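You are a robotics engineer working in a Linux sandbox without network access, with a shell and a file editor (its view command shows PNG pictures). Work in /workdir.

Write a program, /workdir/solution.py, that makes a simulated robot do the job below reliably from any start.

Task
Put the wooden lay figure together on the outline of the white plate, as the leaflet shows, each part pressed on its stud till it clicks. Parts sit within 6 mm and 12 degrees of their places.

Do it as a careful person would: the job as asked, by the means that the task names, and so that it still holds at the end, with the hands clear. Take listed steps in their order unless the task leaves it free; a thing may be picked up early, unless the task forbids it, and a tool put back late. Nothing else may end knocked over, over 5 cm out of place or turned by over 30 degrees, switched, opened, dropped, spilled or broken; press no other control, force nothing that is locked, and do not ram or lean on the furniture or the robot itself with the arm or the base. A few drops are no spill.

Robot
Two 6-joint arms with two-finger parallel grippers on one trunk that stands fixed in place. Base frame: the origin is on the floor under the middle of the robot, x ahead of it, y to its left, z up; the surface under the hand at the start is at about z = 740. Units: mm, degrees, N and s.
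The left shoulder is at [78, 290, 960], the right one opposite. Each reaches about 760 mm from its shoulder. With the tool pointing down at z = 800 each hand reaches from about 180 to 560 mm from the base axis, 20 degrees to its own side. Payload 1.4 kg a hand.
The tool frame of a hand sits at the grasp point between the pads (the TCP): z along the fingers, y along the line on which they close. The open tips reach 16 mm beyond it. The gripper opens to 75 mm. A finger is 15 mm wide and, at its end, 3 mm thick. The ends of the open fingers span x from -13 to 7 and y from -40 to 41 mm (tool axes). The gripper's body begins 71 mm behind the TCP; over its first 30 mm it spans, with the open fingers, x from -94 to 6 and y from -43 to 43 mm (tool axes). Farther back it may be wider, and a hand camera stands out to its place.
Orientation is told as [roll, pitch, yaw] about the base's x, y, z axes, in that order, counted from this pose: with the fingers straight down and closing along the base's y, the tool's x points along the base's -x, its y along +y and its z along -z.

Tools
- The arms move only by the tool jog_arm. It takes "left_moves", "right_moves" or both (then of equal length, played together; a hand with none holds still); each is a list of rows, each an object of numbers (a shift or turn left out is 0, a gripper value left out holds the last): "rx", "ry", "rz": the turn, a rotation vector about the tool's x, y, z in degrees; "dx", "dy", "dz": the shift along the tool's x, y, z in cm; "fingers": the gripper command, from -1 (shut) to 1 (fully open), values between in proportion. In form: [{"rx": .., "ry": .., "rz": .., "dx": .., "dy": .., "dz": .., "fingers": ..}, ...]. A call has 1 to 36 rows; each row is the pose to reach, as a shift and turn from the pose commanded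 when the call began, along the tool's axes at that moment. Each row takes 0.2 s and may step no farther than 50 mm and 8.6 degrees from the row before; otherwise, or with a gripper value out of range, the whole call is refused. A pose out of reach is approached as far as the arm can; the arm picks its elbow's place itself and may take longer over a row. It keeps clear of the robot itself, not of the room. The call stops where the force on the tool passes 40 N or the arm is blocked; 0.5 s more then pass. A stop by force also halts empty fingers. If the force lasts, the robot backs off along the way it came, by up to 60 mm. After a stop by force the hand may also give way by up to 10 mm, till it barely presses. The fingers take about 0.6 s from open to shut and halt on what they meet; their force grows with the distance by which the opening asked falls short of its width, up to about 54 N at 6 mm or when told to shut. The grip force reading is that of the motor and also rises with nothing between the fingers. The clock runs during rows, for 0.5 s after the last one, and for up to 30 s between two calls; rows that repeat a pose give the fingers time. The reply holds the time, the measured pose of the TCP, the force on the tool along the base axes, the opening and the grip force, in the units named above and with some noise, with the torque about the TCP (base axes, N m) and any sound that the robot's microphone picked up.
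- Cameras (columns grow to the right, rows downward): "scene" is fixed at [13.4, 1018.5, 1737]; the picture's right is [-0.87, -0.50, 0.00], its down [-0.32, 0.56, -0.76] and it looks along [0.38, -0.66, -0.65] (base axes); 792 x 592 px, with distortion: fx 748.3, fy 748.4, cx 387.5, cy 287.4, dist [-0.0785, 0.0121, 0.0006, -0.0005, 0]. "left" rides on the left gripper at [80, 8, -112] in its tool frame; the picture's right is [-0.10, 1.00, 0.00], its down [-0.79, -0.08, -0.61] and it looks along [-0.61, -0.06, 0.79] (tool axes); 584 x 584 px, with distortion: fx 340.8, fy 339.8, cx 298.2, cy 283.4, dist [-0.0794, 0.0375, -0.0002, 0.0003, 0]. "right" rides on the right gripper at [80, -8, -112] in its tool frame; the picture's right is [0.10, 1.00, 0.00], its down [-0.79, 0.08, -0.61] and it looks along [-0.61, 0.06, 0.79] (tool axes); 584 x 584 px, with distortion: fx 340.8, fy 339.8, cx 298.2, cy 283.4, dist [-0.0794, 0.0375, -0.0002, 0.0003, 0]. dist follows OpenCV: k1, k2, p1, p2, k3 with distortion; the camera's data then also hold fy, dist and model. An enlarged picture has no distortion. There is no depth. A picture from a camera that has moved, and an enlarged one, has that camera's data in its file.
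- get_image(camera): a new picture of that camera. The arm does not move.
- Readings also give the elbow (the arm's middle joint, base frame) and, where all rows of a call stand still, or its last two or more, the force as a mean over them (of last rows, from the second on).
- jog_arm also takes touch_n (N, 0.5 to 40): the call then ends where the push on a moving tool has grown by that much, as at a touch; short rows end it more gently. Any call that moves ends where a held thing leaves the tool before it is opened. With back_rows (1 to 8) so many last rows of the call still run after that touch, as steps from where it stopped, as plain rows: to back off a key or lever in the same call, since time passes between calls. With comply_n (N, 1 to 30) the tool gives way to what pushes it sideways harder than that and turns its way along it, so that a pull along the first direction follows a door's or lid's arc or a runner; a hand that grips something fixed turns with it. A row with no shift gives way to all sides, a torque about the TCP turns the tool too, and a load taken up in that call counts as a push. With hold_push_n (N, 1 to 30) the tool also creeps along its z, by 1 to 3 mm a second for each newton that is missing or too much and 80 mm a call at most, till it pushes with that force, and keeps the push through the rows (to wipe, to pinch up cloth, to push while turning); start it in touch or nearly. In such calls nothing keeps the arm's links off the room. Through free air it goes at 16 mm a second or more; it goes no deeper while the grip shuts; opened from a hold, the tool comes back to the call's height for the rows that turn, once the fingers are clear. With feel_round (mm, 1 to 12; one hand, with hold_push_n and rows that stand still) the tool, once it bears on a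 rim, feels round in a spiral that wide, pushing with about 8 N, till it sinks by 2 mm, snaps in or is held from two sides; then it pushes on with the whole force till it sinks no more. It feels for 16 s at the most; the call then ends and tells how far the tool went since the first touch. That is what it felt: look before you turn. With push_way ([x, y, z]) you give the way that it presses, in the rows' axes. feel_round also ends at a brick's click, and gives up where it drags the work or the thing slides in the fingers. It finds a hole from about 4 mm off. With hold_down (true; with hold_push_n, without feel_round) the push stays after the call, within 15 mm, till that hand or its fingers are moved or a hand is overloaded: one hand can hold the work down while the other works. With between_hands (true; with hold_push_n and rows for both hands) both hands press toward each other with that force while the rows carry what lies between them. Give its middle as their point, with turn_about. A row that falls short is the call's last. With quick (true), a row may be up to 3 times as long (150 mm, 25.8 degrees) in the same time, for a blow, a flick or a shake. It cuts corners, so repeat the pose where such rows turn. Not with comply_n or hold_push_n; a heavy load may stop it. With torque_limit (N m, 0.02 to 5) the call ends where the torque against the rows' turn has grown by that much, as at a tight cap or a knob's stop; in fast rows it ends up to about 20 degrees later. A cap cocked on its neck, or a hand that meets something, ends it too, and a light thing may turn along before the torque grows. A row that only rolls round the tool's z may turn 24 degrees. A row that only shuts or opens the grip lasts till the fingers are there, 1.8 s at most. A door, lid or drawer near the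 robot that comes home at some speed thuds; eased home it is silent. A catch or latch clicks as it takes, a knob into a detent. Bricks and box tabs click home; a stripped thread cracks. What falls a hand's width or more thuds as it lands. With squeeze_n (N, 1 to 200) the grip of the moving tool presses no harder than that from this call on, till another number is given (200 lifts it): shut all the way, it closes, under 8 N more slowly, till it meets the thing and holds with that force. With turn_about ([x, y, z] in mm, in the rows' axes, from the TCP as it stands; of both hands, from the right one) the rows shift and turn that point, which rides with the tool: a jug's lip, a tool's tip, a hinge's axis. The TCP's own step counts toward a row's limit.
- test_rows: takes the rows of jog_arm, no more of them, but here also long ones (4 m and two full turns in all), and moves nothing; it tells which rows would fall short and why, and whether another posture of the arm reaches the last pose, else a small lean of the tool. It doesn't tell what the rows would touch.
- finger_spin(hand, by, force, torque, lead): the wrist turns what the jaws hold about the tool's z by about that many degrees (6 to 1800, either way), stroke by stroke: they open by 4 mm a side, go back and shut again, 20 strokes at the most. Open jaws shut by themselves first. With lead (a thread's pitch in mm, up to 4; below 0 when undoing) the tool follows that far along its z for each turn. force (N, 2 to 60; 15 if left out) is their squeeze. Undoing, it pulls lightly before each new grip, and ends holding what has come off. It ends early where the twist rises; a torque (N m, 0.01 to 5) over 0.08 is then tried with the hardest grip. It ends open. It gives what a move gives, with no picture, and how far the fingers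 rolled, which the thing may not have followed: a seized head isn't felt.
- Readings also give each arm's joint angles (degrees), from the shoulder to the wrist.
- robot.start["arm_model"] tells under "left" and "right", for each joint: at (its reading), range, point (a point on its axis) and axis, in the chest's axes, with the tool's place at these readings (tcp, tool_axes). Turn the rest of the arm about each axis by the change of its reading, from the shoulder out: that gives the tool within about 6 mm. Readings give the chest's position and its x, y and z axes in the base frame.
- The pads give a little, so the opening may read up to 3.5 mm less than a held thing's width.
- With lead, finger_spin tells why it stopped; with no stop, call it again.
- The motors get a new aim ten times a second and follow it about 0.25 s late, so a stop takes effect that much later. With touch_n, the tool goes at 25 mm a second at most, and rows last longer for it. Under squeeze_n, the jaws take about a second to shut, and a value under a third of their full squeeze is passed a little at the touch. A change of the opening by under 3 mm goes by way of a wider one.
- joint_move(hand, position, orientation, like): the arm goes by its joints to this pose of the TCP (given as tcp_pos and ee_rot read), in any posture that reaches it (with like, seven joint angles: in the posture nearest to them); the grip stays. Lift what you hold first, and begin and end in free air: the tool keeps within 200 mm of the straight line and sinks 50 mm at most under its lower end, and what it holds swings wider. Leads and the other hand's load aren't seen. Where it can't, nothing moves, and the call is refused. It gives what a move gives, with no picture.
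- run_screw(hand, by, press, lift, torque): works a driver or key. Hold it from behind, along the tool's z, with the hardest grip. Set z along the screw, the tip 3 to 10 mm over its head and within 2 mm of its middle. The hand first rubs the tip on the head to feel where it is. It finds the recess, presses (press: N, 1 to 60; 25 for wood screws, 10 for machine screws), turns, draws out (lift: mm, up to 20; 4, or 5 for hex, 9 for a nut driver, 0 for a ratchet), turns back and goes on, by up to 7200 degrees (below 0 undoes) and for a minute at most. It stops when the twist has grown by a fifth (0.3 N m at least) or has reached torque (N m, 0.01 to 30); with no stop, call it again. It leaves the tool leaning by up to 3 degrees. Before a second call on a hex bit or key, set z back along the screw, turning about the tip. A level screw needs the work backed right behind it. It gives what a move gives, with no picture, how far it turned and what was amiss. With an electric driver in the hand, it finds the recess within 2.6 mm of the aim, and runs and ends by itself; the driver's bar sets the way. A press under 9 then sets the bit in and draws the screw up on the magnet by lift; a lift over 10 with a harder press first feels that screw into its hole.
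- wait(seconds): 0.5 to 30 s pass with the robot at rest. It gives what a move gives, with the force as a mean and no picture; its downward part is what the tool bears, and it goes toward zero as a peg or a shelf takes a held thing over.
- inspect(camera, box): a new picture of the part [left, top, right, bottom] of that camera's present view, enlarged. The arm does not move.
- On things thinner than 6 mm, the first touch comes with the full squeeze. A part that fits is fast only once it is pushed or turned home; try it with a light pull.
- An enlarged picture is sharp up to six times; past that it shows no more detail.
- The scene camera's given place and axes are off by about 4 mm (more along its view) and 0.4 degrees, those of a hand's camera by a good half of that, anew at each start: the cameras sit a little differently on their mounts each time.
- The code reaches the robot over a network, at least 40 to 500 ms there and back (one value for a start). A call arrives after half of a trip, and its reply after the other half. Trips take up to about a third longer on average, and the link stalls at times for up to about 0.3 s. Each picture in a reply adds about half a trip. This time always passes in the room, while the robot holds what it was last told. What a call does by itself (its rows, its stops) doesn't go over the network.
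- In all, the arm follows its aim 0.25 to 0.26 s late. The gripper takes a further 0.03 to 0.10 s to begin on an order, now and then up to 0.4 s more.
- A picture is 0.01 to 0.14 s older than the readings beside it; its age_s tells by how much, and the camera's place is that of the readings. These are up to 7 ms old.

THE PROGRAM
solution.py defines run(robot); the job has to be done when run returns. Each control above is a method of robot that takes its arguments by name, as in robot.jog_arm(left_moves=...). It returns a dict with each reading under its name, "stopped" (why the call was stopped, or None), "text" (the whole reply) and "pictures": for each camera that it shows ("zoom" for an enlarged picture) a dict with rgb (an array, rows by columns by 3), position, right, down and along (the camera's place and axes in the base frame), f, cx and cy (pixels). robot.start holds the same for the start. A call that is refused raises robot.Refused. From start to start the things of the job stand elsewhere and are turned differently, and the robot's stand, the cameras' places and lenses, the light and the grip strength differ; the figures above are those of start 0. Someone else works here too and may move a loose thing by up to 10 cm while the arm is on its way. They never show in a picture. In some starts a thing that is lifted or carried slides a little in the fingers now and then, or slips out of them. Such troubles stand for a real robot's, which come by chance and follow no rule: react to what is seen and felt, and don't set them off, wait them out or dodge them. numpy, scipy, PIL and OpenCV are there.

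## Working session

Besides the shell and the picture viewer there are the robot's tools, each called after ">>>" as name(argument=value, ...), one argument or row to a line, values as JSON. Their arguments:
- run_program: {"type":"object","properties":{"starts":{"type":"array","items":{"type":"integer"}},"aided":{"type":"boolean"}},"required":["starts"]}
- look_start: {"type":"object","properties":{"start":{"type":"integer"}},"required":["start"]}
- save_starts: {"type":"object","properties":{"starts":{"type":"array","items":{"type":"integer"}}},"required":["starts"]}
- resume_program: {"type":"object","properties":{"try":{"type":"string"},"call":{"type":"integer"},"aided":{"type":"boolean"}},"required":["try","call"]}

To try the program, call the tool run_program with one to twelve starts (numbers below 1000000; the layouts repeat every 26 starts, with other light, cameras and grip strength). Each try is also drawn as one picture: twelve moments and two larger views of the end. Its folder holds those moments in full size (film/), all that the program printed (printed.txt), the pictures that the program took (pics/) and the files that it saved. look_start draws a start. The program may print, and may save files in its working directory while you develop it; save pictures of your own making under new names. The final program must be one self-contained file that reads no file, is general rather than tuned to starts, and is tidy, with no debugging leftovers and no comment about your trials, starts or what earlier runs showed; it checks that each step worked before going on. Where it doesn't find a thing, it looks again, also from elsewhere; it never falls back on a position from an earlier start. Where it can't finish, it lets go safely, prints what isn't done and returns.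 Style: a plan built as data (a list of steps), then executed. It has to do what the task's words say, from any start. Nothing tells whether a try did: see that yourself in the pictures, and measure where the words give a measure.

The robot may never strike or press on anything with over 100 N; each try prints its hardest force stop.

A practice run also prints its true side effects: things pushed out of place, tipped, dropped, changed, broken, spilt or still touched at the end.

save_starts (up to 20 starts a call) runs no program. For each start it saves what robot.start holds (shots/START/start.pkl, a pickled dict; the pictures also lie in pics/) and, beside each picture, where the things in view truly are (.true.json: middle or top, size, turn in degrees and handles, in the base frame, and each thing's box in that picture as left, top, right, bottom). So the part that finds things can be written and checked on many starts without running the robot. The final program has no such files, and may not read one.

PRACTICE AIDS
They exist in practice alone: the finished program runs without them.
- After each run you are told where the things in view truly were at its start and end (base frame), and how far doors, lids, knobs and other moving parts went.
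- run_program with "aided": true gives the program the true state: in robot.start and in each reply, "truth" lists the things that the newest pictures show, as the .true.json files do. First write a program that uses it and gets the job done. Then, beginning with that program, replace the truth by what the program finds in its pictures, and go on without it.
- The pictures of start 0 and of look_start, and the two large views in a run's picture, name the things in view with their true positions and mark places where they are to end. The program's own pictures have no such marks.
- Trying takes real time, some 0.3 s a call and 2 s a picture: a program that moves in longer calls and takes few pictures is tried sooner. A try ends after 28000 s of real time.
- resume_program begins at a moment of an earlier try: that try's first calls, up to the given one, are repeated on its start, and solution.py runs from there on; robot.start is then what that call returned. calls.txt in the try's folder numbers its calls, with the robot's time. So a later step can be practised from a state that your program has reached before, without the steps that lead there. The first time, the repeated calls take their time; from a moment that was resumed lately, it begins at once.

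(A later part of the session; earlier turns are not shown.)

```bash
cd /workdir; cat src/f_plate.py src/g_sight.py; cat dev/surv.py; cat tmp/t8.py; cat tmp/t3.py; cat tmp/t7.py
```

```text
# ------------------------------------------------------------------------------------------ finding the plate

BOARD_SIZE = np.array([901, 341])


def plate_guesses(view, count=3):
    """Likely poses of the plate: its printed figure is matched to the picture as seen from above."""
    cell, origin = 4., np.array([150., -550])
    grid = np.stack(np.meshgrid(np.arange(200), np.arange(275)), -1) * cell + origin
    pixels = view.project(np.concatenate([grid, np.full((275, 200, 1), PLATE_TOP)], -1))
    grey = cv2.remap(view.image(1.).min(2), pixels.astype(np.float32), None, cv2.INTER_LINEAR)
    white = np.percentile(grey[view.inside(pixels)], 98)
    above = np.clip((grey / white - .6) / .35, 0, 1).astype(np.float32)

    def bands(picture):
        return cv2.GaussianBlur(picture, (0, 0), 1) - .85 * cv2.GaussianBlur(picture, (0, 0), 4)

    above, guesses = cv2.copyMakeBorder(bands(above), *[70] * 4, cv2.BORDER_CONSTANT), []
    for angle in range(-180, 180, 3):
        drawing = np.zeros((141, 141), np.float32)
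        for figure, shade in [(np.c_[PLATE_CORNERS, np.zeros(4)], 1.)] + [(f, .6) for f in PLATE.figures]:
            corners = (figure @ turn(Z * angle).T)[:, :2] / cell + 70
            cv2.fillPoly(drawing, [(corners * 16).astype(np.int32)], shade, shift=4)
        _, score, _, at = cv2.minMaxLoc(cv2.matchTemplate(above, bands(drawing), cv2.TM_CCORR))
        guesses.append((score, level_pose(*(origin + cell * np.array(at)), PLATE_TOP, angle)))
    best = []
    for _, T in sorted(guesses, key=lambda g: -g[0]):
        if all(gap(T, other)[0] > 20 or gap(T, other)[1] > 8 for other in best):
            best.append(T)
    return best[:count]


def fit_plate(views, sigma):
    fits = [view.fit([(PLATE, HERE)], T, sigma, (8, 6, 4, 3, 2, 2))
            for view in views for T in plate_guesses(view)]
    return max(fits, key=lambda fit: fit.share)


def disc(radius):
    span = np.arange(-int(radius), int(radius) + 1)
    return (np.hypot(*np.meshgrid(span, span)) <= radius + .45).astype(np.uint8)


def from_above(view, picture, points):
    """The picture's values at a grid of points; not a number where the camera can't see them."""
    local = apply(inv(view.T), points)
    pixels = view.pixels(local).astype(np.float32)
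    values = cv2.remap(np.where(view.blocked(), np.nan, picture).astype(np.float32), pixels, None, cv2.INTER_LINEAR)
    return np.where(view.inside(pixels) & (local[..., 2] > 30), values, np.nan)


class Bench:
    """The board that the plate lies on and the table's near edge, in the frame of the plate as it lay at first."""

    def __init__(self, views, plate):
        self.frame = plate
        xs, ys = np.arange(-760, 760, 2.), np.arange(-480, 300, 2.)

        def rises(cue, z, axis, band):
            """How steadily the cue rises at each place along one axis, taken over a band of the other."""
            layers = np.array([from_above(view, cue(view), self.grid(xs, ys, z)) for view in views])
            layers = layers[:, band] if axis == 0 else np.swapaxes(layers, 1, 2)[:, band]
            steps = np.ma.masked_invalid(np.gradient(layers, axis=2)).reshape(-1, layers.shape[2])
            return np.convolve(steps.clip(-.05, .05).filled(0).sum(0) / (steps.count(0) + 30), [1, 2, 1], "same")

        def dark_stretch(places, first, last, axis):
            """Where the board begins along an axis; it is darker than the table, and the plate lies on it."""
            fits = np.interp(places + BOARD_SIZE[axis], places, last) - first
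            holds = (places < PLATE_CORNERS[0, axis] + 15) & (places + BOARD_SIZE[axis] > PLATE_CORNERS[2, axis] - 15)
            return places[holds][fits[holds].argmax()]

        (x0, y0), (x1, y1) = PLATE_CORNERS[0], PLATE_CORNERS[2]
        sides = rises(View.shade, BOARD_TOP, 0, (ys > y0 - 60) & (ys < y1 - 10))
        left = dark_stretch(xs, sides, sides, 0)
        width = (xs > left) & (xs < left + BOARD_SIZE[0])
        beside = width & ((xs < x0 - 15) | (xs > x1 + 15))
        front = dark_stretch(ys, rises(View.shade, TABLE_TOP, 1, beside), rises(View.shade, BOARD_TOP, 1, beside), 1)
        self.low = np.array([left, front])
        self.high = self.low + BOARD_SIZE
        ahead = (ys < front - 14) & (ys > front - 120)
        self.edge = ys[ahead][rises(View.warmth, TABLE_TOP, 1, width)[ahead].argmin()]

    def grid(self, xs, ys, z):
        return apply(self.frame, np.stack(np.broadcast_arrays(xs, ys[:, None], z - PLATE_TOP), -1))

    def outside(self, points, plate):
        """How far the points lie outside the board, and outside the plate (below 0: inside)."""
        boxes = (self.frame, self.low, self.high), (plate, PLATE_CORNERS[0], PLATE_CORNERS[2])
        plans = [(apply(inv(T), points)[..., :2], low, high) for T, low, high in boxes]
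        return [np.maximum(low - xy, xy - high).max(-1) for xy, low, high in plans]

    def level(self, points, plate):
        off_board, off_plate = self.outside(points, plate)
        return np.where(off_plate < 0, PLATE_TOP, np.where(off_board < 0, BOARD_TOP, TABLE_TOP))

    def flat_under(self, points, plate, margin):
        """Whether all the points stand over one level, clear of its edges."""
        sides = [(d.max(-1) < -margin, d.min(-1) > margin) for d in self.outside(points, plate)]
        return sides[1][0] | sides[1][1] & (sides[0][0] | sides[0][1])

    def rested(self, part, T, plate):
        corners = apply(T, part.corners)
        return shifted(T, Z * (self.level(corners, plate) - corners[:, 2]).max())

    def clutter(self, view, plate):
        """The pixels that may be of wood without being a part: the floor and the sides of board and plate."""
        far = [[x, y, TABLE_TOP - PLATE_TOP] for x in (-1500, 1500) for y in (self.edge + 2, self.edge - 900)]
        pieces = [apply(self.frame, far)]
        for T, low, high, top in ((self.frame, self.low, self.high, -9), (plate, PLATE_CORNERS[0], PLATE_CORNERS[2], 0)):
            corners = np.array([low, [high[0], low[1]], high, [low[0], high[1]]])
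            for a, b in zip(corners, np.roll(corners, -1, 0)):
                out = np.cross([*unit(b - a), 0], Z)[:2]
                if (apply(inv(T), view.T[:3, 3])[:2] - a) @ out > 0:
                    pieces.append(apply(T, prism([a - 2 * out, a + 2 * out, b - 2 * out, b + 2 * out], top - 9, top)))
        return view.painted(pieces)


# ------------------------------------------------------------------------------------------ finding the parts

WARM = .13  # wood and the bag are warmer in colour than table, board and plate by more than this
UPRIGHT = [(0, 0)]
ASKEW = [(28, 0), (-28, 0), (0, 20), (0, -20), (90, 0), (-90, 0), (140, 0), (-140, 0), (180, 0)]  # roll and pitch


def unexplained(view, bench, plate, known, split=False):
    """The middles of warm patches of a part's size that none of the known things accounts for."""
    xs, ys = np.arange(bench.low[0] - 260, bench.high[0] + 260, 1.5), np.arange(bench.edge - 15, bench.high[1] + 130, 1.5)
    grid = bench.grid(xs, ys, BOARD_TOP + 6)
    taken = bench.clutter(view, plate) | view.painted([p for shape, T in known for p in shape.pieces(T, 3)])
    warmth = from_above(view, np.where(taken, np.nan, view.warmth()), grid)
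    if np.isnan(warmth).all():
        return []
    warm = (warmth - np.nanpercentile(warmth, 40) > WARM).astype(np.uint8)
    warm = cv2.morphologyEx(cv2.morphologyEx(warm, cv2.MORPH_CLOSE, disc(2)), cv2.MORPH_OPEN, disc(1))
    warm = cv2.morphologyEx(warm | cv2.morphologyEx(warm, cv2.MORPH_CLOSE, disc(7)) & np.isnan(warmth), cv2.MORPH_OPEN, disc(2))
    if split:
        bulk = cv2.dilate(cv2.morphologyEx(warm, cv2.MORPH_OPEN, disc(12)), disc(2))
        warm = cv2.morphologyEx(warm & ~bulk, cv2.MORPH_OPEN, disc(3))
    count, labels, stats, middles = cv2.connectedComponentsWithStats(warm)
    return [grid[int(middles[i, 1]), int(middles[i, 0])] for i in range(1, count)
            if 110 < stats[i, 4] * 1.5 ** 2 < 7500 and stats[i, 2:4].max() * 1.5 < 190]


class Patch:
    """A warm patch in an enlarged picture, at about a pixel to the mm, and the parts that it could be."""

    def __init__(self, view, spot, bench, plate, known, least, crowded):
        """least: how warm a pixel of it is; crowded: whether other things may have merged with the part."""
        self.view, self.bench, self.plate, self.known = view, bench, plate, known
        self.scale = apply(inv(view.T), spot)[2] / view.f
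        vague = bench.clutter(view, plate) | view.blocked() | view.painted([p for s, T in known for p in s.pieces(T, 1)])
        chroma = self.shrunk(-np.diff(view.tone, axis=2))
        self.vague = self.shrunk(vague.astype(np.float32)) > .3
        if not self.vague.all():
            chroma -= np.percentile(chroma[~self.vague], 35, axis=0)
        warm = (chroma @ WARMTH > least) & ~self.vague
        warm = cv2.morphologyEx(warm.astype(np.uint8), cv2.MORPH_CLOSE, disc(2))
        warm = cv2.morphologyEx(warm, cv2.MORPH_OPEN, disc(2))
        bridged = warm | (cv2.morphologyEx(warm, cv2.MORPH_CLOSE, disc(8)) & self.vague)
        count, labels = cv2.connectedComponents(bridged)
        rows, columns = np.nonzero(warm)
        away = norm(np.c_[columns, rows] - view.project(spot) * self.scale, axis=1)
        self.area = 0
        if (away < 30).any():
            votes = np.bincount(labels[rows, columns], np.exp(-away / 8), count)
            self.own = (labels == votes.argmax()) & (away.min() < 30) & (bridged > 0)
            self.own &= norm(np.stack(np.indices(warm.shape)[::-1], -1) - view.project(spot) * self.scale, axis=-1) < 75
            self.area = self.own.sum()
            self.image = np.where(self.own, 1, np.where(self.vague, .35, 0)).astype(np.float32)
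            self.points = view.on_level(np.argwhere(self.own)[:, ::-1] / self.scale, spot[2])
            red, yellow = np.median(chroma[self.own & (warm > 0)], axis=0)
            hue = np.degrees(np.arctan2(yellow, red))
            self.colours = [c for c, fits in (("red", red > .55), ("dark", hue < 46 and red < .7), ("pale", hue > 38)) if fits]
            self.crowded = crowded or self.area > 3500
            self.spot = spot if self.crowded else self.points.mean(0)

    def shrunk(self, picture):
        return cv2.resize(picture, None, fx=self.scale, fy=self.scale, interpolation=cv2.INTER_AREA)

    def match(self, part, T, slide):
        """How well the part's silhouette fits the patch, and its pose where it fits best."""
        pixels = [self.view.project(p) * self.scale for p in part.pieces(T)]
        low, high = np.vstack(pixels).min(0).astype(int) - 6, np.vstack(pixels).max(0).astype(int) + 7
        inside = np.zeros((high - low)[::-1], np.uint8)
        for piece in pixels:
            cv2.fillConvexPoly(inside, cv2.convexHull(((piece - low - .5) * 8).astype(np.int32)), 1, shift=3)
        around = cv2.dilate(inside, disc(4)) - inside
        stencil = inside * (1 / inside.sum() + .5 / max(self.area, inside.sum())) - around / around.sum()
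        window = cv2.warpAffine(self.image, np.c_[np.eye(2), slide - low], tuple(high - low + 2 * slide), borderValue=.35)
        _, score, _, at = cv2.minMaxLoc(cv2.matchTemplate(window, stencil.astype(np.float32), cv2.TM_CCORR))
        middle = apply(T, part.middle)
        aim = self.view.on_level(self.view.project(middle) + (np.array(at) - slide) / self.scale, middle[2])
        return score / 1.5, shifted(T, aim - middle)

    def placed(self, part, R, middle):
        """The part at rest in this attitude, where the line of sight to that middle puts it."""
        T = pose(R, middle - R @ part.middle)
        for _ in range(2):
            height = apply(self.bench.rested(part, T, self.plate), part.middle)[2]
            T = pose(R, self.view.on_level(self.view.project(middle), height) - R @ part.middle)
        return T

    def guesses(self, parts, attitudes):
        spreads, axes = np.linalg.eigh(np.cov(self.points[:, :2].T))
        axis, length = np.degrees(np.arctan2(axes[1, 1], axes[0, 1])), np.ptp(self.points[:, :2] @ axes[:, 1])
        slim = spreads[1] > 2.6 * spreads[0] and not self.crowded
        angles = axis + (np.add.outer([0, 180], [-12, 0, 12]).ravel() if slim else np.arange(0, 360, 20))
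        found = []
        for part in parts:
            if length < 1.5 * part.radius - 22:
                continue
            for roll, pitch in attitudes:
                R = turn(pitch * Y) @ turn(roll * X)
                middle = apply(self.placed(part, R, self.spot), part.middle)
                poses = pose(turn(np.outer(angles, Z)) @ R)
                tries = [self.match(part, shifted(T, middle - apply(T, part.middle)), 34 if self.crowded else 14) for T in poses]
                for k in np.argsort([-score for score, _ in tries])[:2]:
                    found.append((tries[k][0], part, tries[k][1], (roll, pitch) == (0, 0)))
        return sorted(found, key=lambda f: -f[0])

    def refined(self, part, T, upright):
        middle = apply(T, part.middle)
        _, T = max((self.match(part, turned_about(middle, turn(a * Z)) @ T, 4) for a in (-8, -4, 0, 4, 8)), key=lambda m: m[0])
        T = self.placed(part, T[:3, :3], apply(T, part.middle))
        flat = upright and self.bench.flat_under(apply(T, part.corners), self.plate, 2)
        fit = self.view.fit([(part, HERE)], T, (1, 1, 10, 6, 6, 2) if flat else (14, 14, 14, 6, 6, 3),
                            (16, 12, 8, 6, 4, 4, 3, 2, 2), others=self.known)
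        fit.score = (fit.share + self.match(part, fit.T, 0)[0]) / 2
        return fit

    def recognise(self, names):
        """The best fit of each likely part."""
        parts = [PARTS[name] for name in names if self.area > 150 and PARTS[name].colour in self.colours]
        fits = {}
        for attitudes, most in ((UPRIGHT, 5), (ASKEW, 9)) if parts else ():
            guesses = self.guesses(parts, attitudes)
            for score, part, T, upright in guesses[:most]:
                if score > max(guesses[0][0] - .15, .4):
                    fit = self.refined(part, T, upright)
                    if part.name not in fits or fit.score > fits[part.name].score:
                        fits[part.name] = fit
            if any(fit.share > .72 and fit.score > .78 for fit in fits.values()):
                break
        return fits
# the survey's views of a run, with the belief of its first checkpoint
from aid import *
import json
from poses import pictures,picture
def job_at(run,k=0):
    st,i,n=pickle.load(open(sorted(glob.glob(f'/workdir/runs/{run}/ck/*.pkl'))[k],'rb')); job=Job.__new__(Job); vars(job).update(st); job.belief=Belief(); vars(job.belief).update(st['belief'])
    job.bench=Bench.__new__(Bench); vars(job.bench).update(st['bench']); job.arms=[]
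    for d in st['arms']:
        a=Arm.__new__(Arm); vars(a).update(d); a.belief=job.belief; a.sounds=[]; a.belief.state[a.slots][24:]=0; job.arms.append(a)
    job.busy=None; job.pushes=[]; return job
def calls(run): return {int(l.split()[0]):l for l in open(f'/workdir/runs/{run}/calls.txt') if l.split()[0].isdigit()}
def view_at(job,run,n,hand,width=75):
    p=picture(pictures(run)[n]); a=job.arms[hand=='right']; a.read=camera_pose(p)@inv(a.mount); v=View(p,a.tool@a.camera); v.blind=[(gripper_shape(width),inv(a.camera))]; return v
def survey_views(run):
    job=job_at(run); out=[]
    for n,f in pictures(run).items():
        if json.load(open(f))['f']<345 and len(out)<6: out.append(view_at(job,run,n,'left' if len(out)<3 else 'right'))
    return job,out
import sys,warnings; sys.path.insert(0,'/workdir/dev'); warnings.simplefilter('ignore')
from surv import *
ims=[]
for d in sorted(glob.glob('/workdir/runs/02[78]_start*')):
    run=d.split('/')[-1]
    if not glob.glob(d+'/ck/*'): continue
    job,views=survey_views(run); b=job.bench
    xs, ys = np.arange(-480, 480, 2.), np.arange(80, 300, 2.)
    col=np.array([np.stack([from_above(v,v.rgb[...,c].astype(np.float32),b.grid(xs,ys,TABLE_TOP)) for c in (2,1,0)],-1) for v in views])
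    a=np.ascontiguousarray(np.nan_to_num(np.nanmedian(col,0)).astype(np.uint8)[::-1])
    for x in (-226,244): cv2.line(a,((x+480)//2,70),((x+480)//2,109),(0,0,255))
    cv2.line(a,(127,(299-121)//2),(362,(299-121)//2),(0,0,255)); cv2.putText(a,run[9:],(5,105),0,.5,(255,0,0),2); ims.append(np.pad(a,((0,3),(0,3),(0,0))))
ims+=[0*ims[0]]*(-len(ims)%3)
cv2.imwrite('tmp/m.png',np.vstack([np.hstack(ims[i:i+3]) for i in range(0,len(ims),3)]))
import sys; sys.path.insert(0,'/workdir/dev')
from surv import *
for run,k,name in (('028_start20',9,'dark shin'),('028_start14',3,'wooden waist'),('028_start13',12,'pale foot'),('028_start19',12,'pale foot'),('027_start10',3,'wooden waist'),('028_start14',4,'wooden waist')):
    try: job=job_at(run,k)
    except IndexError: continue
    part,T=PARTS[name],job.loose[name]; print(run,name,apply(T,part.middle),'tilt %.0f hd %.0f'%(tilt(T),heading(T)))
    for i in range(3):
        t=time.process_time(); p=job.slide_plan(name)
        if not p: print('  none'); break
        arm,tool,at,way=p; E=pushed(part,T,at,way)[-1]; job.pushes.append((name,at,way))
        print('  %.1fs'%(time.process_time()-t),arm.hand,'at',at-part.middle,'way',way,'tip',apply(tool,16*Z),'z',(tool[:3,2]*100).round(),'y',(tool[:3,1]*100).round(),'slack %.0f'%arm.slack(tool),'end',apply(E,part.middle),'%.0f'%heading(E))
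import sys; sys.path.insert(0,'/workdir/dev')
from surv import *
for run,k,name in (('028_start14',3,'wooden waist'),('028_start20',9,'dark shin')):
    job=job_at(run,k); part,T=PARTS[name],job.loose[name]; around,relief,top=job.relief(name),job.relief(),apply(T,part.corners)[:,2].max()
    print([(n,apply(U,PARTS[n].middle).round()) for n,U in job.loose.items() if norm(U[:3,3]-T[:3,3])<150])
    for cost,at,way in slides_for(part,T,job.arms,job.bench,job.plate,around)[:16]:
        e,tool=pusher(job.arms[1],apply(T,at),top,way,around,relief); print('%.1f %.1f'%(cost,e),at[0]-part.middle[0],way,*(() if not np.isfinite(e) else (apply(tool,16*Z),(100*tool[:3,2]).round(),joints_for('right',tool))))
```

```bash
cd /workdir; cat src/j_hands.py
```

```text
# ------------------------------------------------------------------------------------------ handling the parts


class Hands(World):
    """Takes parts up, passes them from hand to hand and puts them down."""

    def __init__(self, robot):
        super().__init__(robot)
        self.misses = []  # names and tool poses, in the part's frame, of grasps that came to nothing
        self.pushes = []  # names, points and ways of the slides so far

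    def seat_of(self, name):
        """The part's place in the plate's frame: its eye on the stud as that stands, its far end on the outline."""
        part = PARTS[name]
        if part.parent not in self.placed:
            return part.seat
        eye = apply(self.placed[part.parent] @ inv(PARTS[part.parent].seat), part.seat[:3, 3])
        way = apply(part.seat, part.length * X) - eye
        return level_pose(*eye[:2], 0, np.degrees(np.arctan2(way[1], way[0])))

    def seat_costs(self, name, grasps, later=None):
        """For each arm, the cost of seating the part with each grasp; later is the plate's pose by then."""
        plate, relief = self.plate, None
        if later is not None:
            before = list(PARTS.values())[:list(PARTS).index(name)]
            plate, relief = later, relief_of(self.bench, later, [(part, later @ part.seat) for part in before])
        relief = relief or self.relief(name)
        return [grasps.rate_seat(arm, plate @ self.seat_of(name), relief)[0] for arm in self.arms]

    def grasp_costs(self, name, grasps, T):
        """For each arm, the cost of each grasp on the part as it lies, and the opening to come with."""
        relief = self.relief(name)
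        costs, openings = np.swapaxes([grasps.rate(arm, T, relief) for arm in self.arms], 0, 1)
        shy = sum(12 * (np.abs(grasps.T - G)[:, :3].max(1) < [.4, .4, .4, 6]).all(1) for n, G in self.misses if n == name)
        return costs + grasps.cost + shy, openings

    def put_down_plan(self, name, first, later=None, strays=()):
        """The best spot to put a part on with one of the first grasps, with a view to seating it from there."""
        part, relief = PARTS[name], self.relief(name)
        grasps = grasps_of(part)
        second = shortlist(self.arms, grasps, [grasps.cost + c for c in self.seat_costs(name, grasps, later)])
        poses, costs = free_spots(part, self.bench, self.plate, self.things(name), later)
        for stray in strays:
            costs = costs + 50 * (norm(apply(poses, part.middle) - stray, axis=1) < part.radius + 50)
        plan = best_spot((poses, costs), relief, first, second)
        if plan[1] is None:
            cost, *rest = best_spot((poses, costs + np.abs(poses[:, 1, 3]) / 40), relief, first, None)
            plan = cost + 100, *rest
        return plan

    def pick_plan(self, name, later=None):
        """The arm, the grasp and the opening to take a part up with, and whether to seat it with that grasp."""
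        part, T = PARTS[name], self.loose[name]
        upright, grasps = tilt(T) < OVERTURNED, grasps_for(part, T)
        costs, openings = self.grasp_costs(name, grasps, T)
        if not np.isfinite(costs).any():
            raise Setback(f"there is no way to grasp the {name}")
        onward = np.full(costs.shape, np.inf)
        if not upright:
            untried = costs.copy()
            for _ in range(8):
                a, k = np.unravel_index(untried.argmin(), costs.shape)
                if untried[a, k] + 4 < (costs + onward).min():
                    onward[a, k] = min(meeting(part, self.arms[a], grasps.T[k], grasps.width[k], self.arms[1 - a])[0], 50)
                untried[a, (np.abs(grasps.T - grasps.T[k])[:, :3].max(1) < [.3, .3, .3, 14]).all(1)] = np.inf
        elif later is None:
            onward[:] = self.seat_costs(name, grasps)
        a, k = np.unravel_index((costs + onward).argmin(), costs.shape)
        direct = costs[a, k] + onward[a, k]
        if upright and direct > REGRASP_COST + 4:
            cost, _, chosen = self.put_down_plan(name, shortlist(self.arms, grasps, costs), later)
            if cost + REGRASP_COST < direct:
                a = self.arms.index(chosen[0])
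                k = np.argsort(costs[a])[chosen[1]]
                return self.arms[a], grasps[k], openings[a, k], False
            if not np.isfinite(direct):
                raise Setback(f"there is nowhere to put the {name}")
        return self.arms[a], grasps[k], openings[a, k], upright

    def slide_plan(self, name):
        """For a part that is awkward to grasp: the arm and its pose, the part's point and the way to push it along."""
        part, T = PARTS[name], self.loose[name]
        least, best = self.grasp_costs(name, grasps_for(part, T), T)[0].min(), None
        if least < AWKWARD:
            return None
        around, relief, top = self.relief(name), self.relief(), apply(T, part.corners)[:, 2].max()
        for (cost, at, way), arm in product(slides_for(part, T, self.arms, self.bench, self.plate, around), self.arms):
            cost += sum(5 for n, other_at, other_way in self.pushes if n == name and norm(other_at - at) + 20 * norm(
                unit(other_way) - unit(way)) < 11)
            if cost < least:
                effort, tool = pusher(arm, apply(T, at), top, way, around, relief)
                if cost + effort / 2 < least:
                    least, best = cost + effort / 2, (arm, tool, at, way)
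        return best

    def slide(self, name, arm, tool, at, way):
        """Rakes a part along the table with the shut fingers, and finds it again."""
        part, T = PARTS[name], self.loose[name]
        self.travel(arm, shifted(tool, 30 * Z), 0)
        seen = self.refit(arm.look_at(apply(T, part.corners), 40), name, T, 15)
        if seen is None:
            self.search(name, apply(T, part.middle))
            if gap(self.loose[name], T)[0] > 10:
                return
        else:
            tool = shifted(tool, apply(seen, at) - apply(T, at))
        self.pushes.append((name, at, way))
        for height in (16, 8, 0, 0):
            arm.line(shifted(tool, height * Z), pace=6)
        for share in (.3, .6, 1):
            arm.line(shifted(tool, share * way), pace=4)
        arm.nudge(40 * Z - 8 * unit(way), pace=10)
        self.misses = [miss for miss in self.misses if miss[0] != name]
        self.search(name, apply(pushed(part, T, at, way)[-1], part.middle))

    def close_on(self, arm, name, T, grasp, opening):
        """Comes down on a part that has just been seen at the pose T and shuts the fingers on it."""
        target, up = T @ grasp.T, T[:3, 2] if tilt(T) < OVERTURNED else Z
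        arm.line(shifted(target, 24 * up), shifted(target, 20 * up), pace=8)
        arm.settle(shifted(target, 20 * up), np.clip((opening - grasp.width) / 8, .7, 1.6), FINGER_TIP * Z, 3)
        for _ in range(2):
            miss = apply(target, FINGER_TIP * Z) - apply(arm.tool, FINGER_TIP * Z)
            if norm(miss) < 1.5 or not arm.nudge(miss * (1 if norm(miss) > 10 else .7), pace=6):
                break
        short = (arm.tool[:3, 3] - target[:3, 3]) @ up
        if short < 3.5:
            arm.grip(0)
            if max(grasp.width - 7, 1.5) < arm.width < grasp.width + 5:
                return
            arm.grip(opening)
        self.misses.append((name, grasp.T))
        arm.nudge(35 * up)
        raise Setback(f"the grasp on the {name} missed")

    def pick(self, name, later=None):
        """Takes a part up, the right way up, and tells whether the grasp was chosen for seating it."""
        part = PARTS[name]
        for _ in range(6):
            if name not in self.loose:
                self.search(name, self.plate[:3, 3])
            if plan := self.slide_plan(name):
                self.slide(name, *plan)
                continue
            arm, grasp, opening, direct = self.pick_plan(name, later)
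            T = self.loose[name]
            self.travel(arm, shifted(T @ grasp.T, 36 * (T[:3, 2] if tilt(T) < OVERTURNED else Z)), opening)
            seen = self.refit(arm.look_at(apply(T, part.corners), 30), name, T, 10)
            if seen is None:
                self.search(name, apply(T, part.middle))
                if gap(self.loose[name], T)[0] < 10:
                    self.misses.append((name, grasp.T))
                continue
            self.loose[name] = seen
            if gap(seen @ grasp.T, T @ grasp.T)[0] < 7 and gap(seen, T)[1] < 8:
                break
        else:
            raise Setback(f"the {name} doesn't show clearly")
        self.close_on(arm, name, seen, grasp, opening)
        tool = inv(self.loose.pop(name)) @ arm.tool
        aside = (apply(grasp.T, FINGER_TIP * Z) - apply(tool, FINGER_TIP * Z)) @ tool[:3, 1]  # the fingers centre the part
        self.load = Load(part, shifted(tool, aside * tool[:3, 1]), arm.width, grasp.seat_cost)
        arm.nudge(32 * Z, pace=12)
        if not self.look_at_load(arm)[1]:
            self.misses.append((name, grasp.T))
            arm.nudge(-30 * Z, pace=12)
            self.let_go(arm, opening, seen)
            raise Setback(f"the {name} doesn't show in the hand")
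        if tilt(seen) >= OVERTURNED:
            self.hand_over(arm)
        return direct

    def look_at_load(self, arm, also=(), margin=30):
        """Makes sure that the load is still there; gives a view of it and of further points, and whether it shows."""
        part = self.load.part
        if arm.width < max(self.load.width - 6, 1.5):
            self.load = None
            self.search(part.name, np.array([*arm.tool[:2, 3], BOARD_TOP]))
            raise Setback(f"the {part.name} slipped out of the fingers")
        view = arm.look_at(np.vstack([apply(self.load.at(arm), part.corners), *also]), margin)
        return view, self.refit_load(arm, view)

    def carry(self, arm, T, height):
        """Brings the load over the pose T and gives a view from there."""
        try:
            self.travel(arm, shifted(T @ self.load.tool, height * Z))
        finally:
            view, _ = self.look_at_load(arm, [apply(T, self.load.part.corners)] * bool(height), 50)
        return view

    def hand_over(self, giver):
        """Passes the load to the other hand, which takes it from its upper side."""
        part, taker = self.load.part, self.arms[giver is self.arms[0]]
        cost, T, grasp = meeting(part, giver, self.load.tool, giver.width + 2, taker)
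        if not np.isfinite(cost):
            raise Setback(f"the {part.name} can't be passed to the other hand")
        self.carry(giver, T, 0)
        T, empty = self.load.at(giver), taker
        opening, self.busy = grasp.width + 2 * GAPS[1], taker
        try:
            self.travel(taker, apart(taker, T @ grasp.T), opening)
            for back, reach in ((45, 70), (26, 30)):
                taker.line(T @ grasp.T @ pose(p=-back * Z), pace=20)
                view = taker.look_at(apply(T, part.corners), 40)
                fit = view.search([(part, HERE)], T, (3, 3, 3, 8, 8, 8), reach, .6,
                                  others=[(gripper_shape(round(giver.width)), T @ self.load.tool)])
                T = fit.T if fit.share > .4 else T
            if fit.share <= .4:
                raise Setback(f"the {part.name} doesn't show to the other hand")
            for back in (24, 0):
                taker.line(T @ grasp.T @ pose(p=-back * Z), pace=6)
                taker.nudge(.7 * (apply(T @ grasp.T, (FINGER_TIP - back) * Z) - apply(taker.tool, FINGER_TIP * Z)))
            taker.grip(0)
            if not max(grasp.width - 7, 1.5) < taker.width < grasp.width + 5:
                raise Setback(f"the other hand missed the {part.name}")
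            self.load, empty = Load(part, inv(T) @ taker.tool, taker.width, grasp.seat_cost), giver
        finally:
            empty.grip(empty.width + 2 * GAPS[1])
            empty.line(empty.tool @ pose(p=-45 * Z), apart(empty, empty.tool), pace=15)
            self.park(empty)
            self.busy = taker if empty is giver else giver
        self.look_at_load(taker)

    def let_go(self, arm, opening, T):
        """Opens, backs off and notes that the part lies about at T."""
        self.loose[self.load.part.name], self.load = T, None
        arm.grip(opening)
        arm.nudge(38 * Z, pace=12)

    def put_down(self, later=None):
        """Lays the load flat on a free spot from which it can be taken up for seating."""
        arm, part, strays = self.busy, self.load.part, []
        for _ in range(3):
            held = Grasps.held(self.load, (0, 1.5, 3, 5, 7))
            _, spot, chosen = self.put_down_plan(part.name, [(arm, held, held.cost)], later, strays)
            if spot is None:
                return self.unload()
            outline = apply(spot, part.corners)[:, :2]
            found = [s for s in self.spots_in(self.carry(arm, spot, 32)) if norm(outline - s[:2], axis=1).min() < 20]
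            if not found:
                break
            strays += found
        target = shifted(spot @ self.load.tool, held.cost[chosen[1]] * Z)
        arm.line(shifted(target, 10 * Z), shifted(target, -1.5 * Z), pace=8)
        T = self.load.at(arm)
        self.let_go(arm, chosen[2], level_pose(*T[:2, 3], spot[2, 3], heading(T)))
        seen = self.refit(arm.look_at(apply(spot, part.corners), 30), part.name, self.loose[part.name], 8)
        if seen is None:
            self.search(part.name, apply(spot, part.middle))
        else:
            self.loose[part.name] = seen

    def unload(self):
        """Lays the load down in whatever attitude it has with the fingers pointing down."""
        arm, part = self.busy, self.load.part
        spots, costs = free_spots(part, self.bench, self.plate, self.things())
        points = np.vstack([gripper_points(FULL_OPENING), apply(inv(self.load.tool), part.corners)])
        tools = spots @ pose(DOWN, [*part.middle[:2], points[:, 2].max() + 2])
        costs = 3 * costs + reach_cost(arm.slack(tools) - 10) + norm(tools[:, :2, 3] - WORK_POINT[:2], axis=1) / 100
        tool = tools[(costs + np.minimum(reach_cost(arm.slack(tools @ pose(turn(180 * Z)))), 6)).argmin()]  # either way round
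        self.travel(arm, shifted(tool, 30 * Z))
        arm.line(tool, pace=8)
        self.let_go(arm, self.load.width + 2 * GAPS[2], self.load.at(arm))
        self.search(part.name, tool[:3, 3])
```

```bash
cd /workdir; cat src/k_job.py
```

```text
# ---------------------------------------------------------------------------------------------------- the job

WORK_DISTANCE, LONGEST_PULL = 462., 180.  # where the plate's stud is best for the arms; what still leaves it well on the board
NEAR_ENOUGH = np.array([5., 10.])  # of a part's place and its heading, with some to spare
WEAK_JOINTS = {"waist": 1., "chest": .7, "neck": .08, "head": .06, "pelvis": .06}  # how readily they pop open under strain
PRESS_OPENING = 7.  # the fingertips then stand on an eye, to both sides of its hole


def lineage(name):
    """The part, the one that it is pressed onto, and so on down to the plate."""
    return [name, *lineage(PARTS[name].parent)] if name else []


def marks(name, T):
    """The eye and the middle of a part."""
    return apply(T, [[0, 0, 0], PARTS[name].middle * [1, 1, 0]])


class Job(Hands):
    def __init__(self, robot):
        super().__init__(robot)
        self.snaps_before = {}  # for each part, how many snaps had been heard when it was set on its stud

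    def look_at_seat(self, arm, name):
        """Measures the held part against the figure; tells whether it showed, and whether the figure did."""
        view, sharp = self.look_at_load(arm, [apply(self.plate @ self.seat_of(name), ring((0, 0), 30, 8))], 40)
        return sharp, self.sight_plate(arm, view, 4)

    def seating(self, name):
        """The cost of seating the load as it is held, the roll to do it at, how far short to let go and how far to open."""
        held = Grasps.held(self.load, (2, 3, 3.5))
        costs, rolls, openings = held.rate_seat(self.busy, self.plate @ self.seat_of(name), self.relief(), .5)
        k = (costs + 2 * held.cost).argmin()
        return costs[k], rolls[k], held.cost[k], openings[k]

    def thread(self, name):
        """Slips the held part's eye over its stud, to just short of its seat; gives the opening to let go with, or None."""
        arm, part = self.busy, PARTS[name]
        rise, mouth = (STUD_TOP - EYE_BOTTOM, EYE_BOTTOM * Z) if part.parent else (PLATE_STUD_TOP, 0 * Z)

        def seat():
            return self.plate @ self.seat_of(name) @ seat_roll(roll)

        def miss(height):
            return apply(seat(), mouth) + height * Z - apply(self.load.at(arm), mouth)

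        cost, roll = self.seating(name)[:2]
        if not np.isfinite(cost):
            return None
        view = self.carry(arm, seat(), rise + 24)
        if not self.sight_plate(arm, view, 10, 1.5):
            self.find_plate_again(arm)
            view = self.carry(arm, seat(), rise + 24)
        if part.parent:
            self.refit_placed(view, part.parent, .04)
        unclear = 0
        for _ in range(4):
            cost, roll, short, opening = self.seating(name)
            if not np.isfinite(cost):
                break
            arm.line(*(shifted(seat() @ self.load.tool, (rise + above) * Z) for above in (8, 4)), pace=7)
            for k, within in enumerate((.35, .45, .5, .55, .65, .8)):
                sharp, sighted = self.look_at_seat(arm, name)
                unclear += not sharp
                target, point = shifted(seat() @ self.load.tool, (rise + 2) * Z), apply(inv(self.load.tool), mouth)
                if unclear > 2 or sharp and (sighted or k) and arm.settle(target, within, point, 0):
                    break
                arm.settle(target, .6, point, 1 if k else 2) if norm(miss(rise + 2)[:2]) > .6 else arm.settle(target, 0, point, 1)
            if unclear > 2:
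                break
            arm.nudge(miss(short)[2] * Z, pace=1.5)
            self.look_at_seat(arm, name)
            if -miss(0)[2] < rise - 2.6 and norm(miss(0)[:2]) < 2.5:
                return opening
            arm.nudge(miss(rise + 12)[2] * Z)
        return None

    def insert(self, name):
        """Sets the held part on its stud and lets go, or else puts it down again."""
        arm, part = self.busy, PARTS[name]
        self.snaps_before[name] = self.sounds.count("snap")
        opening = self.thread(name)
        if opening is None:
            self.misses.append((name, self.load.tool))
            self.put_down()
            return self.measure_figure(lineage(part.parent)[:1])
        seat = self.plate @ self.seat_of(name)
        self.let_go(arm, opening, level_pose(*seat[:3, 3], heading(self.load.at(arm))))
        view = arm.look_at(apply(seat, part.corners), 70)
        self.sight_plate(arm, view, 4, .5)
        self.placed[name] = inv(self.plate) @ self.loose.pop(name)
        if self.refit_placed(view, name) and gap(self.placed[name], self.seat_of(name))[0] < 2.2 or self.clicked(name):
            return
        del self.placed[name]
        self.search(name, apply(seat, part.middle))
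        if (np.array(gap(self.loose[name], self.plate @ self.seat_of(name))) < [3, 20]).all():
            self.placed[name] = level_pose(*self.seat_of(name)[:3, 3], heading(inv(self.plate) @ self.loose.pop(name)))

    def move_limb(self, name, T):
        """Notes a new pose for a part of the figure; the parts that are on it go along."""
        change = T @ inv(self.placed[name])
        for other in self.placed:
            if name in lineage(other):
                self.placed[other] = change @ self.placed[other]

    def refit_placed(self, view, name, play=.5):
        """Measures where a part of the figure lies, its eye having that much play, and tells whether it shows there."""
        part, T = PARTS[name], self.plate @ self.placed[name]
        options = dict(pivot=np.zeros(3), others=self.things(name))
        fit = view.fit([(part, HERE)], T, (.3, .3, 4, play, play, .1), (12, 8, 6, 4, 3, 2, 2), **options)
        if fit.share < .6 and fit.seen > 60:
            fit = max(fit, view.search([(part, HERE)], T, (2, 2, 10, 4 * play, 4 * play, 1), 40, .6, **options), key=lambda f: f.share)
        if fit.share < .48 or fit.seen < 100:
            return False
        T = inv(self.plate) @ fit.T
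        T = level_pose(*T[:2, 3], 0, heading(T))
        if norm(apply(T, part.length * X) - apply(self.placed[name], part.length * X)) > 1.5:
            self.move_limb(name, T)
        self.placed[name] = T
        return True

    def clicked(self, name):
        return self.sounds.count("snap") > self.snaps_before[name]

    def open_joints(self):
        """How many of the figure's joints aren't fast, going by their sounds."""
        return len(self.placed) - self.sounds.count("snap") + self.sounds.count("pop")

    def press(self, name, force):
        """Presses a part of the figure down at its eye with the fingertips, till it clicks or bears that force."""
        part, relief, T = PARTS[name], self.relief(), self.plate @ self.placed[name]
        top = part.skin[norm(part.skin[:, :2], axis=1) < 3, 2].max()
        tips = np.array([T @ pinch(top * Z, yaw, lean, .3) for yaw in range(0, 360, 15) for lean in LEANS])
        cost = 12 * (1 - tips[:, 2, 2] ** 2) + ROOM_COST[relief.room(apply(shifted(tips, 2.5 * Z), gripper_points(PRESS_OPENING)))] / 2
        costs = [cost + reach_cost(arm.slack(tips) - 2) + (3 - np.einsum("nij,ij->n", tips[:, :3, :3], arm.tool[:3, :3])) / 4
                 + 1.5 * (arm is not self.busy) for arm in self.arms]
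        a, k = np.unravel_index(np.argmin(costs), np.shape(costs))
        arm, grasp = self.arms[a], inv(T) @ tips[k]
        self.travel(arm, shifted(tips[k], 22 * Z), PRESS_OPENING)
        self.sight_plate(arm, arm.look_at(apply(T, ring((0, 0), 60, 0)), 20), 6, .5)
        target = self.plate @ self.placed[name] @ grasp
        arm.line(shifted(target, 9 * Z), shifted(target, 5 * Z), pace=7)
        arm.settle(shifted(target, 5 * Z), 1, FINGER_TIP * Z, 2)
        snaps, free = self.sounds.count("snap"), arm.force[2]
        for step in (target[2, 3] - arm.tool[2, 3] - 1.5, -2, -2, -2, -2, -3, -3, -3):
            if not arm.nudge(step * Z, pace=2) or self.sounds.count("snap") > snaps or arm.force[2] - free > force:
                break
        arm.jog([shifted(arm.read, rise * Z) for rise in (6, 14, 26, 40, 48, 48)], FULL_OPENING, after=4)
        view = arm.look_at(apply(T, part.corners), 70)
        self.sight_plate(arm, view, 4, .5)
        self.refit_placed(view, name)

    def fasten(self, strained=None):
        """Presses the joints that are likeliest to have popped open, till as many have clicked again."""
        weakness = {name: WEAK_JOINTS.get(PARTS[name].kind, .02) for name in self.placed}
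        doubts, pressed = {name: weak + 1.5 * (name == strained) for name, weak in weakness.items()}, []
        for _ in range(36):
            if self.open_joints() <= 0:
                return
            name, pops = max(doubts, key=doubts.get), self.sounds.count("pop")
            self.press(name, 14 if name in pressed else 9)
            doubts[name] *= .15
            pressed.append(name)
            if self.sounds.count("pop") > pops:
                doubts = {other: doubt + weakness[other] * (.2 if other == name else 1) + .5 * (other == PARTS[name].parent)
                          for other, doubt in doubts.items()}
                pressed = []
        raise Setback("a joint that popped open doesn't click again")

    def off_outline(self, name):
        """How far a part is from its place, and by what angle."""
        part, T = PARTS[name], self.placed[name]
        return np.array([norm(marks(name, T) - marks(name, part.seat), axis=1).max(), gap(T, part.seat)[1]])

    def measure_figure(self, names):
        """Looks at parts of the figure from above and gives those that don't show in their places."""
        unseen = list(names)
        for x in (20, -130, 150):
            below = [n for n in unseen if abs(apply(self.placed[n], PARTS[n].middle)[0] - x) < 85]
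            if below:
                arm = self.view_from_above(apply(self.plate, x * X), 270, row=165)
                view = arm.look_at(apply(self.plate, prism([(x - 110, -105), (x + 110, 105), (x - 110, 105), (x + 110, -105)], 0, 0)), 0)
                self.sight_plate(arm, view, 8, 1, bare_first=True)
                unseen = [n for n in unseen if not (n in below and self.refit_placed(view, n))]
        return unseen

    def best_turn(self, name):
        """The joint whose turning does most to bring a part and those that go along to their places, and the angle."""
        options = []
        for joint in lineage(name):
            limb, eye = [n for n in self.placed if joint in lineage(n)], self.placed[joint][:3, 3]
            now = np.vstack([marks(n, self.placed[n]) for n in limb]) - eye
            due = np.vstack([marks(n, PARTS[n].seat) for n in limb]) - eye
            angle = np.degrees(np.arctan2(np.cross(now, due)[:, 2].sum(), (now * due).sum()))
            options.append((norm(now - due) ** 2 - norm(now @ turn(angle * Z).T - due) ** 2, joint, angle))
        return max(options)[1:]

    def turn_joint(self, joint, angle):
        """Swings a part of the figure about its eye, with all that is on it."""
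        handle = "wooden chest" if PARTS[joint].kind == "waist" and "wooden chest" in self.placed else joint
        T, grasps = self.plate @ self.placed[handle], grasps_of(PARTS[handle])
        costs, openings = self.grasp_costs(handle, grasps, T)
        lever = norm(apply(self.placed[handle], grasps.T[:, :3, 3])[:, :2] - self.placed[joint][:2, 3], axis=1)
        a, k = np.unravel_index((costs + 20 * np.isinf(grasps.seat_cost) - lever / 15).argmin(), costs.shape)
        if not np.isfinite(costs[a, k]):
            raise Setback(f"there is no way to grasp the {handle}")
        arm = self.arms[a]
        self.travel(arm, shifted(T @ grasps.T[k], 36 * Z), openings[a, k])
        self.sight_plate(arm, arm.look_at(apply(T, PARTS[handle].corners), 70), 6, .5)
        self.close_on(arm, handle, self.plate @ self.placed[handle], grasps[k], openings[a, k])
        eye, start, stiff = apply(self.plate, self.placed[joint][:3, 3]), arm.tool, self.open_joints() <= 0

        def swing(to):
            goal = turned_about(eye, turn(to * Z)) @ start
            for _ in range(3):
                miss = twist_between(arm.tool, goal) * [0, 0, 1, 1, 1, 0]
                if norm(miss[3:]) < .5 and abs(miss[2]) < .5 or not arm.jog(steps(arm.read, twisted(arm.read, miss), 1.5)):
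                    break

        for beyond in (0, 3, 6):  # a joint that is fast springs back unless it has given way
            swing(angle + beyond * np.sign(angle))
            if not stiff or self.open_joints() > 0:
                break
        swing(angle)
        arm.grip(openings[a, k])
        arm.nudge(38 * Z, pace=12)
        self.move_limb(joint, turned_about(self.placed[joint][:3, 3], turn(angle * Z)) @ self.placed[joint])
        view = arm.look_at(apply(T, PARTS[handle].corners), 70)
        self.sight_plate(arm, view, 4, .5)
        self.refit_placed(view, joint)

    def straighten(self, strained=None):
        """Makes all joints fast, beginning with a strained one, and turns back what has come off the outline.

        Gives the parts that don't show in their places.
        """
        for _ in range(8):
            self.fasten(strained)
            unseen = self.measure_figure(self.placed)
            name = max(self.placed, key=lambda n: (self.off_outline(n) / NEAR_ENOUGH).max())
            if (self.off_outline(name) < NEAR_ENOUGH).all() and self.open_joints() <= 0:
                return unseen
            strained, angle = self.best_turn(name)
            self.turn_joint(strained, angle)
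        raise Setback("the figure doesn't stay on its outline")

    def find_plate_again(self, arm):
        for distance, reach in ((230, 20), (400, 110)):
            self.view_from_above(self.plate[:3, 3], distance, arm, 170)
            view = arm.look(np.array([.1, 0, .9, .8]) * arm.lens[2])
            if self.load:
                self.refit_load(arm, view)
            if self.sight_plate(arm, view, reach, reach / 3):
                return
        raise Setback("the plate is not where it was")

    def work_place(self):
        frame = self.bench.frame
        return shifted(frame, -X * np.clip(frame[0, 3] - WORK_DISTANCE, 0, LONGEST_PULL))

    def in_the_way(self):
        later = self.work_place()
        return [name for name, T in self.loose.items() if min(
            self.bench.outside(apply(T, PARTS[name].corners), plate)[1].min() for plate in (blend(self.plate, later, .5), later)) < 10]

    # --------------------------------------------------------------------------------------------------- steps

    def look_round(self):
        self.find_plate()
        for arm in self.arms:
            self.calibrate(arm)
        self.survey()
        for name in PARTS:
            if name not in self.loose:
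                with suppress(Setback):  # it may come to light when other parts have been taken away
                    self.search(name, self.plate[:3, 3])

    def clear_the_way(self):
        """Moves the parts that lie between the plate and its work place."""
        later = self.work_place()
        for _ in range(2 * len(PARTS)):
            if gap(later, self.plate)[0] < 15 or not self.in_the_way():
                return
            self.pick(self.in_the_way()[0], later)
            self.put_down(later)

    def pull_plate(self):
        """Draws the plate towards the robot by its stud."""
        later = self.work_place()
        grasps = Grasps.at(PLATE, [((0, 0, 5), yaw, 2 * STUD_RADIUS, 0, 0) for yaw in range(0, 180, 15)])
        for _ in range(3):
            if gap(later, self.plate)[0] < 15:
                return
            relief = relief_of(self.bench, self.plate, self.things())
            costs = [grasps.cost + grasps.rate(arm, self.plate, relief)[0] + reach_cost(arm.slack(later @ grasps.T)) for arm in self.arms]
            a, k = np.unravel_index(np.argmin(costs), np.shape(costs))
            arm = self.arms[a]
            self.travel(arm, shifted(self.plate @ grasps.T[k], 36 * Z), 25)
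            if self.sight_plate(arm, arm.look_at(apply(self.plate, ring((0, 0), 70, 0)), 20), 10, 1):
                self.close_on(arm, "plate", self.plate, grasps[k], 25)
                start, way = arm.tool, later[:3, 3] - self.plate[:3, 3]
                for share in np.linspace(0, 1, int(norm(way) / 50) + 2)[1:]:
                    if not arm.line(shifted(start, share * way), pace=10):
                        break
                self.belief.place_plate(shifted(self.plate, arm.tool[:3, 3] - start[:3, 3]), 5)
                arm.grip(25)
                arm.nudge(45 * Z)
            self.find_plate_again(arm)
        raise Setback("the plate doesn't come closer")

    def assemble(self, name):
        """Puts a part on its stud and presses it home."""
        pops = self.sounds.count("pop")
        for _ in range(8):
            if name not in self.placed:
                self.clear_seat(name)
                direct = self.pick(name)
                self.insert(name) if direct or self.seating(name)[0] < 6 else self.put_down()
            if name in self.placed and self.press_home(name):
                break
        else:
            raise Setback(f"the {name} doesn't go on its stud")
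        if self.sounds.count("pop") > pops or self.open_joints() > 0 or (self.off_outline(name) > NEAR_ENOUGH).any():
            self.straighten(PARTS[name].parent)

    def clear_seat(self, name):
        """Moves the loose parts that lie where the named one is to go."""
        outline = apply(self.plate @ self.seat_of(name), PARTS[name].corners[::3])[:, None, :2]
        for other, T in list(self.loose.items()):
            if other != name and norm(outline - apply(T, PARTS[other].corners[::3])[:, :2], axis=2).min() < 14:
                self.pick(other, self.plate)
                self.put_down(self.plate)

    def press_home(self, name):
        """Lines up a part that has been set on its stud and presses till it clicks; if it doesn't, it counts as loose again."""
        for _ in range(3):
            angle = wrapped(heading(self.seat_of(name)) - heading(self.placed[name]))
            if not self.clicked(name) and abs(angle) > min(5, np.degrees(2.5 / PARTS[name].length)):
                self.turn_joint(name, angle)
            if not self.clicked(name):
                self.press(name, 16)
        if not self.clicked(name):
            self.loose[name] = self.plate @ self.placed.pop(name)
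        return name in self.placed

    def check_figure(self):
        if unseen := self.straighten():
            raise Setback(f"the {unseen[0]} doesn't show in its place")

    def push_plate_back(self):
        """Pushes the plate's near edge with the open fingers till it lies where it did."""
        home = self.bench.frame if self.bench else self.plate
        near = -np.sign(home[0, 1])
        edge = [PLATE_CORNERS[:, 0].mean(), PLATE_CORNERS[1 + (near > 0), 1] + 3 * near, -5.5]
        pushes = np.array([pinch(edge, -90 * near, lean) for lean in (30, 35, 40, 45)])
        costs = [reach_cost(arm.slack(self.plate @ pushes)) + reach_cost(arm.slack(home @ pushes)) + [3, 2, 1, 0] for arm in self.arms]
        a, k = np.unravel_index(np.argmin(costs), np.shape(costs))
        arm, push = self.arms[a], pushes[k]
        for _ in range(3):
            if gap(home, self.plate)[0] < 15:
                return
            before = shifted(push, 14 * near * Y)
            self.travel(arm, shifted(self.plate @ before, 40 * Z), FULL_OPENING)
            self.sight_plate(arm, arm.look(), 8, 1)
            arm.line(self.plate @ before, pace=10)
            arm.settle(self.plate @ before, 2, tries=2)
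            start = self.plate
            for share in np.linspace(0, 1, int(gap(start, home)[0] / 35) + 2):
                if not arm.line(blend(start, home, share) @ push, pace=6):
                    break
            self.belief.place_plate(arm.tool @ inv(push), 5)
            arm.line(arm.tool @ inv(push) @ before, shifted(arm.tool @ inv(push) @ before, 50 * Z))
            self.find_plate_again(arm)
        raise Setback("the plate doesn't go back")

    def withdraw(self):
        """Takes the hands clear of the work."""
        if self.busy:
            self.park(self.busy)

    def attempt(self, step, *arguments):
        """Carries out a step, starting afresh with empty hands after a setback; gives what stood in its way, if anything."""
        setbacks = []
        while len(setbacks) < 12 and not any(setbacks.count(s) > 3 for s in setbacks):
            try:
                if self.load:
                    self.put_down() if tilt(self.load.tool) > 180 - OVERTURNED - 20 else self.unload()
                getattr(self, step)(*arguments)
                return None
            except (Setback, self.robot.Refused) as setback:
                setbacks.append(str(setback))
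        return setbacks[-1]


# A step is a method of Job and its arguments.  The closing steps are taken even where the figure can't be finished.
BUILDING = [("look_round",), ("clear_the_way",), ("pull_plate",), *(("assemble", name) for name in PARTS), ("check_figure",)]
CLOSING = [("push_plate_back",), ("withdraw",)]


def run(robot):
    job = Job(robot)
    for k, step in enumerate(BUILDING):
        if trouble := job.attempt(*step):
            print(f"Not done, because {trouble}:", ", ".join(" ".join(left) for left in BUILDING[k:]))
            break
    for step in CLOSING:
        if trouble := job.attempt(*step):
            print(f"Not done, because {trouble}:", *step)
    print(f"{len(job.placed)} of {len(PARTS)} parts are on their studs; {max(job.open_joints(), 0)} of them didn't click.")
```

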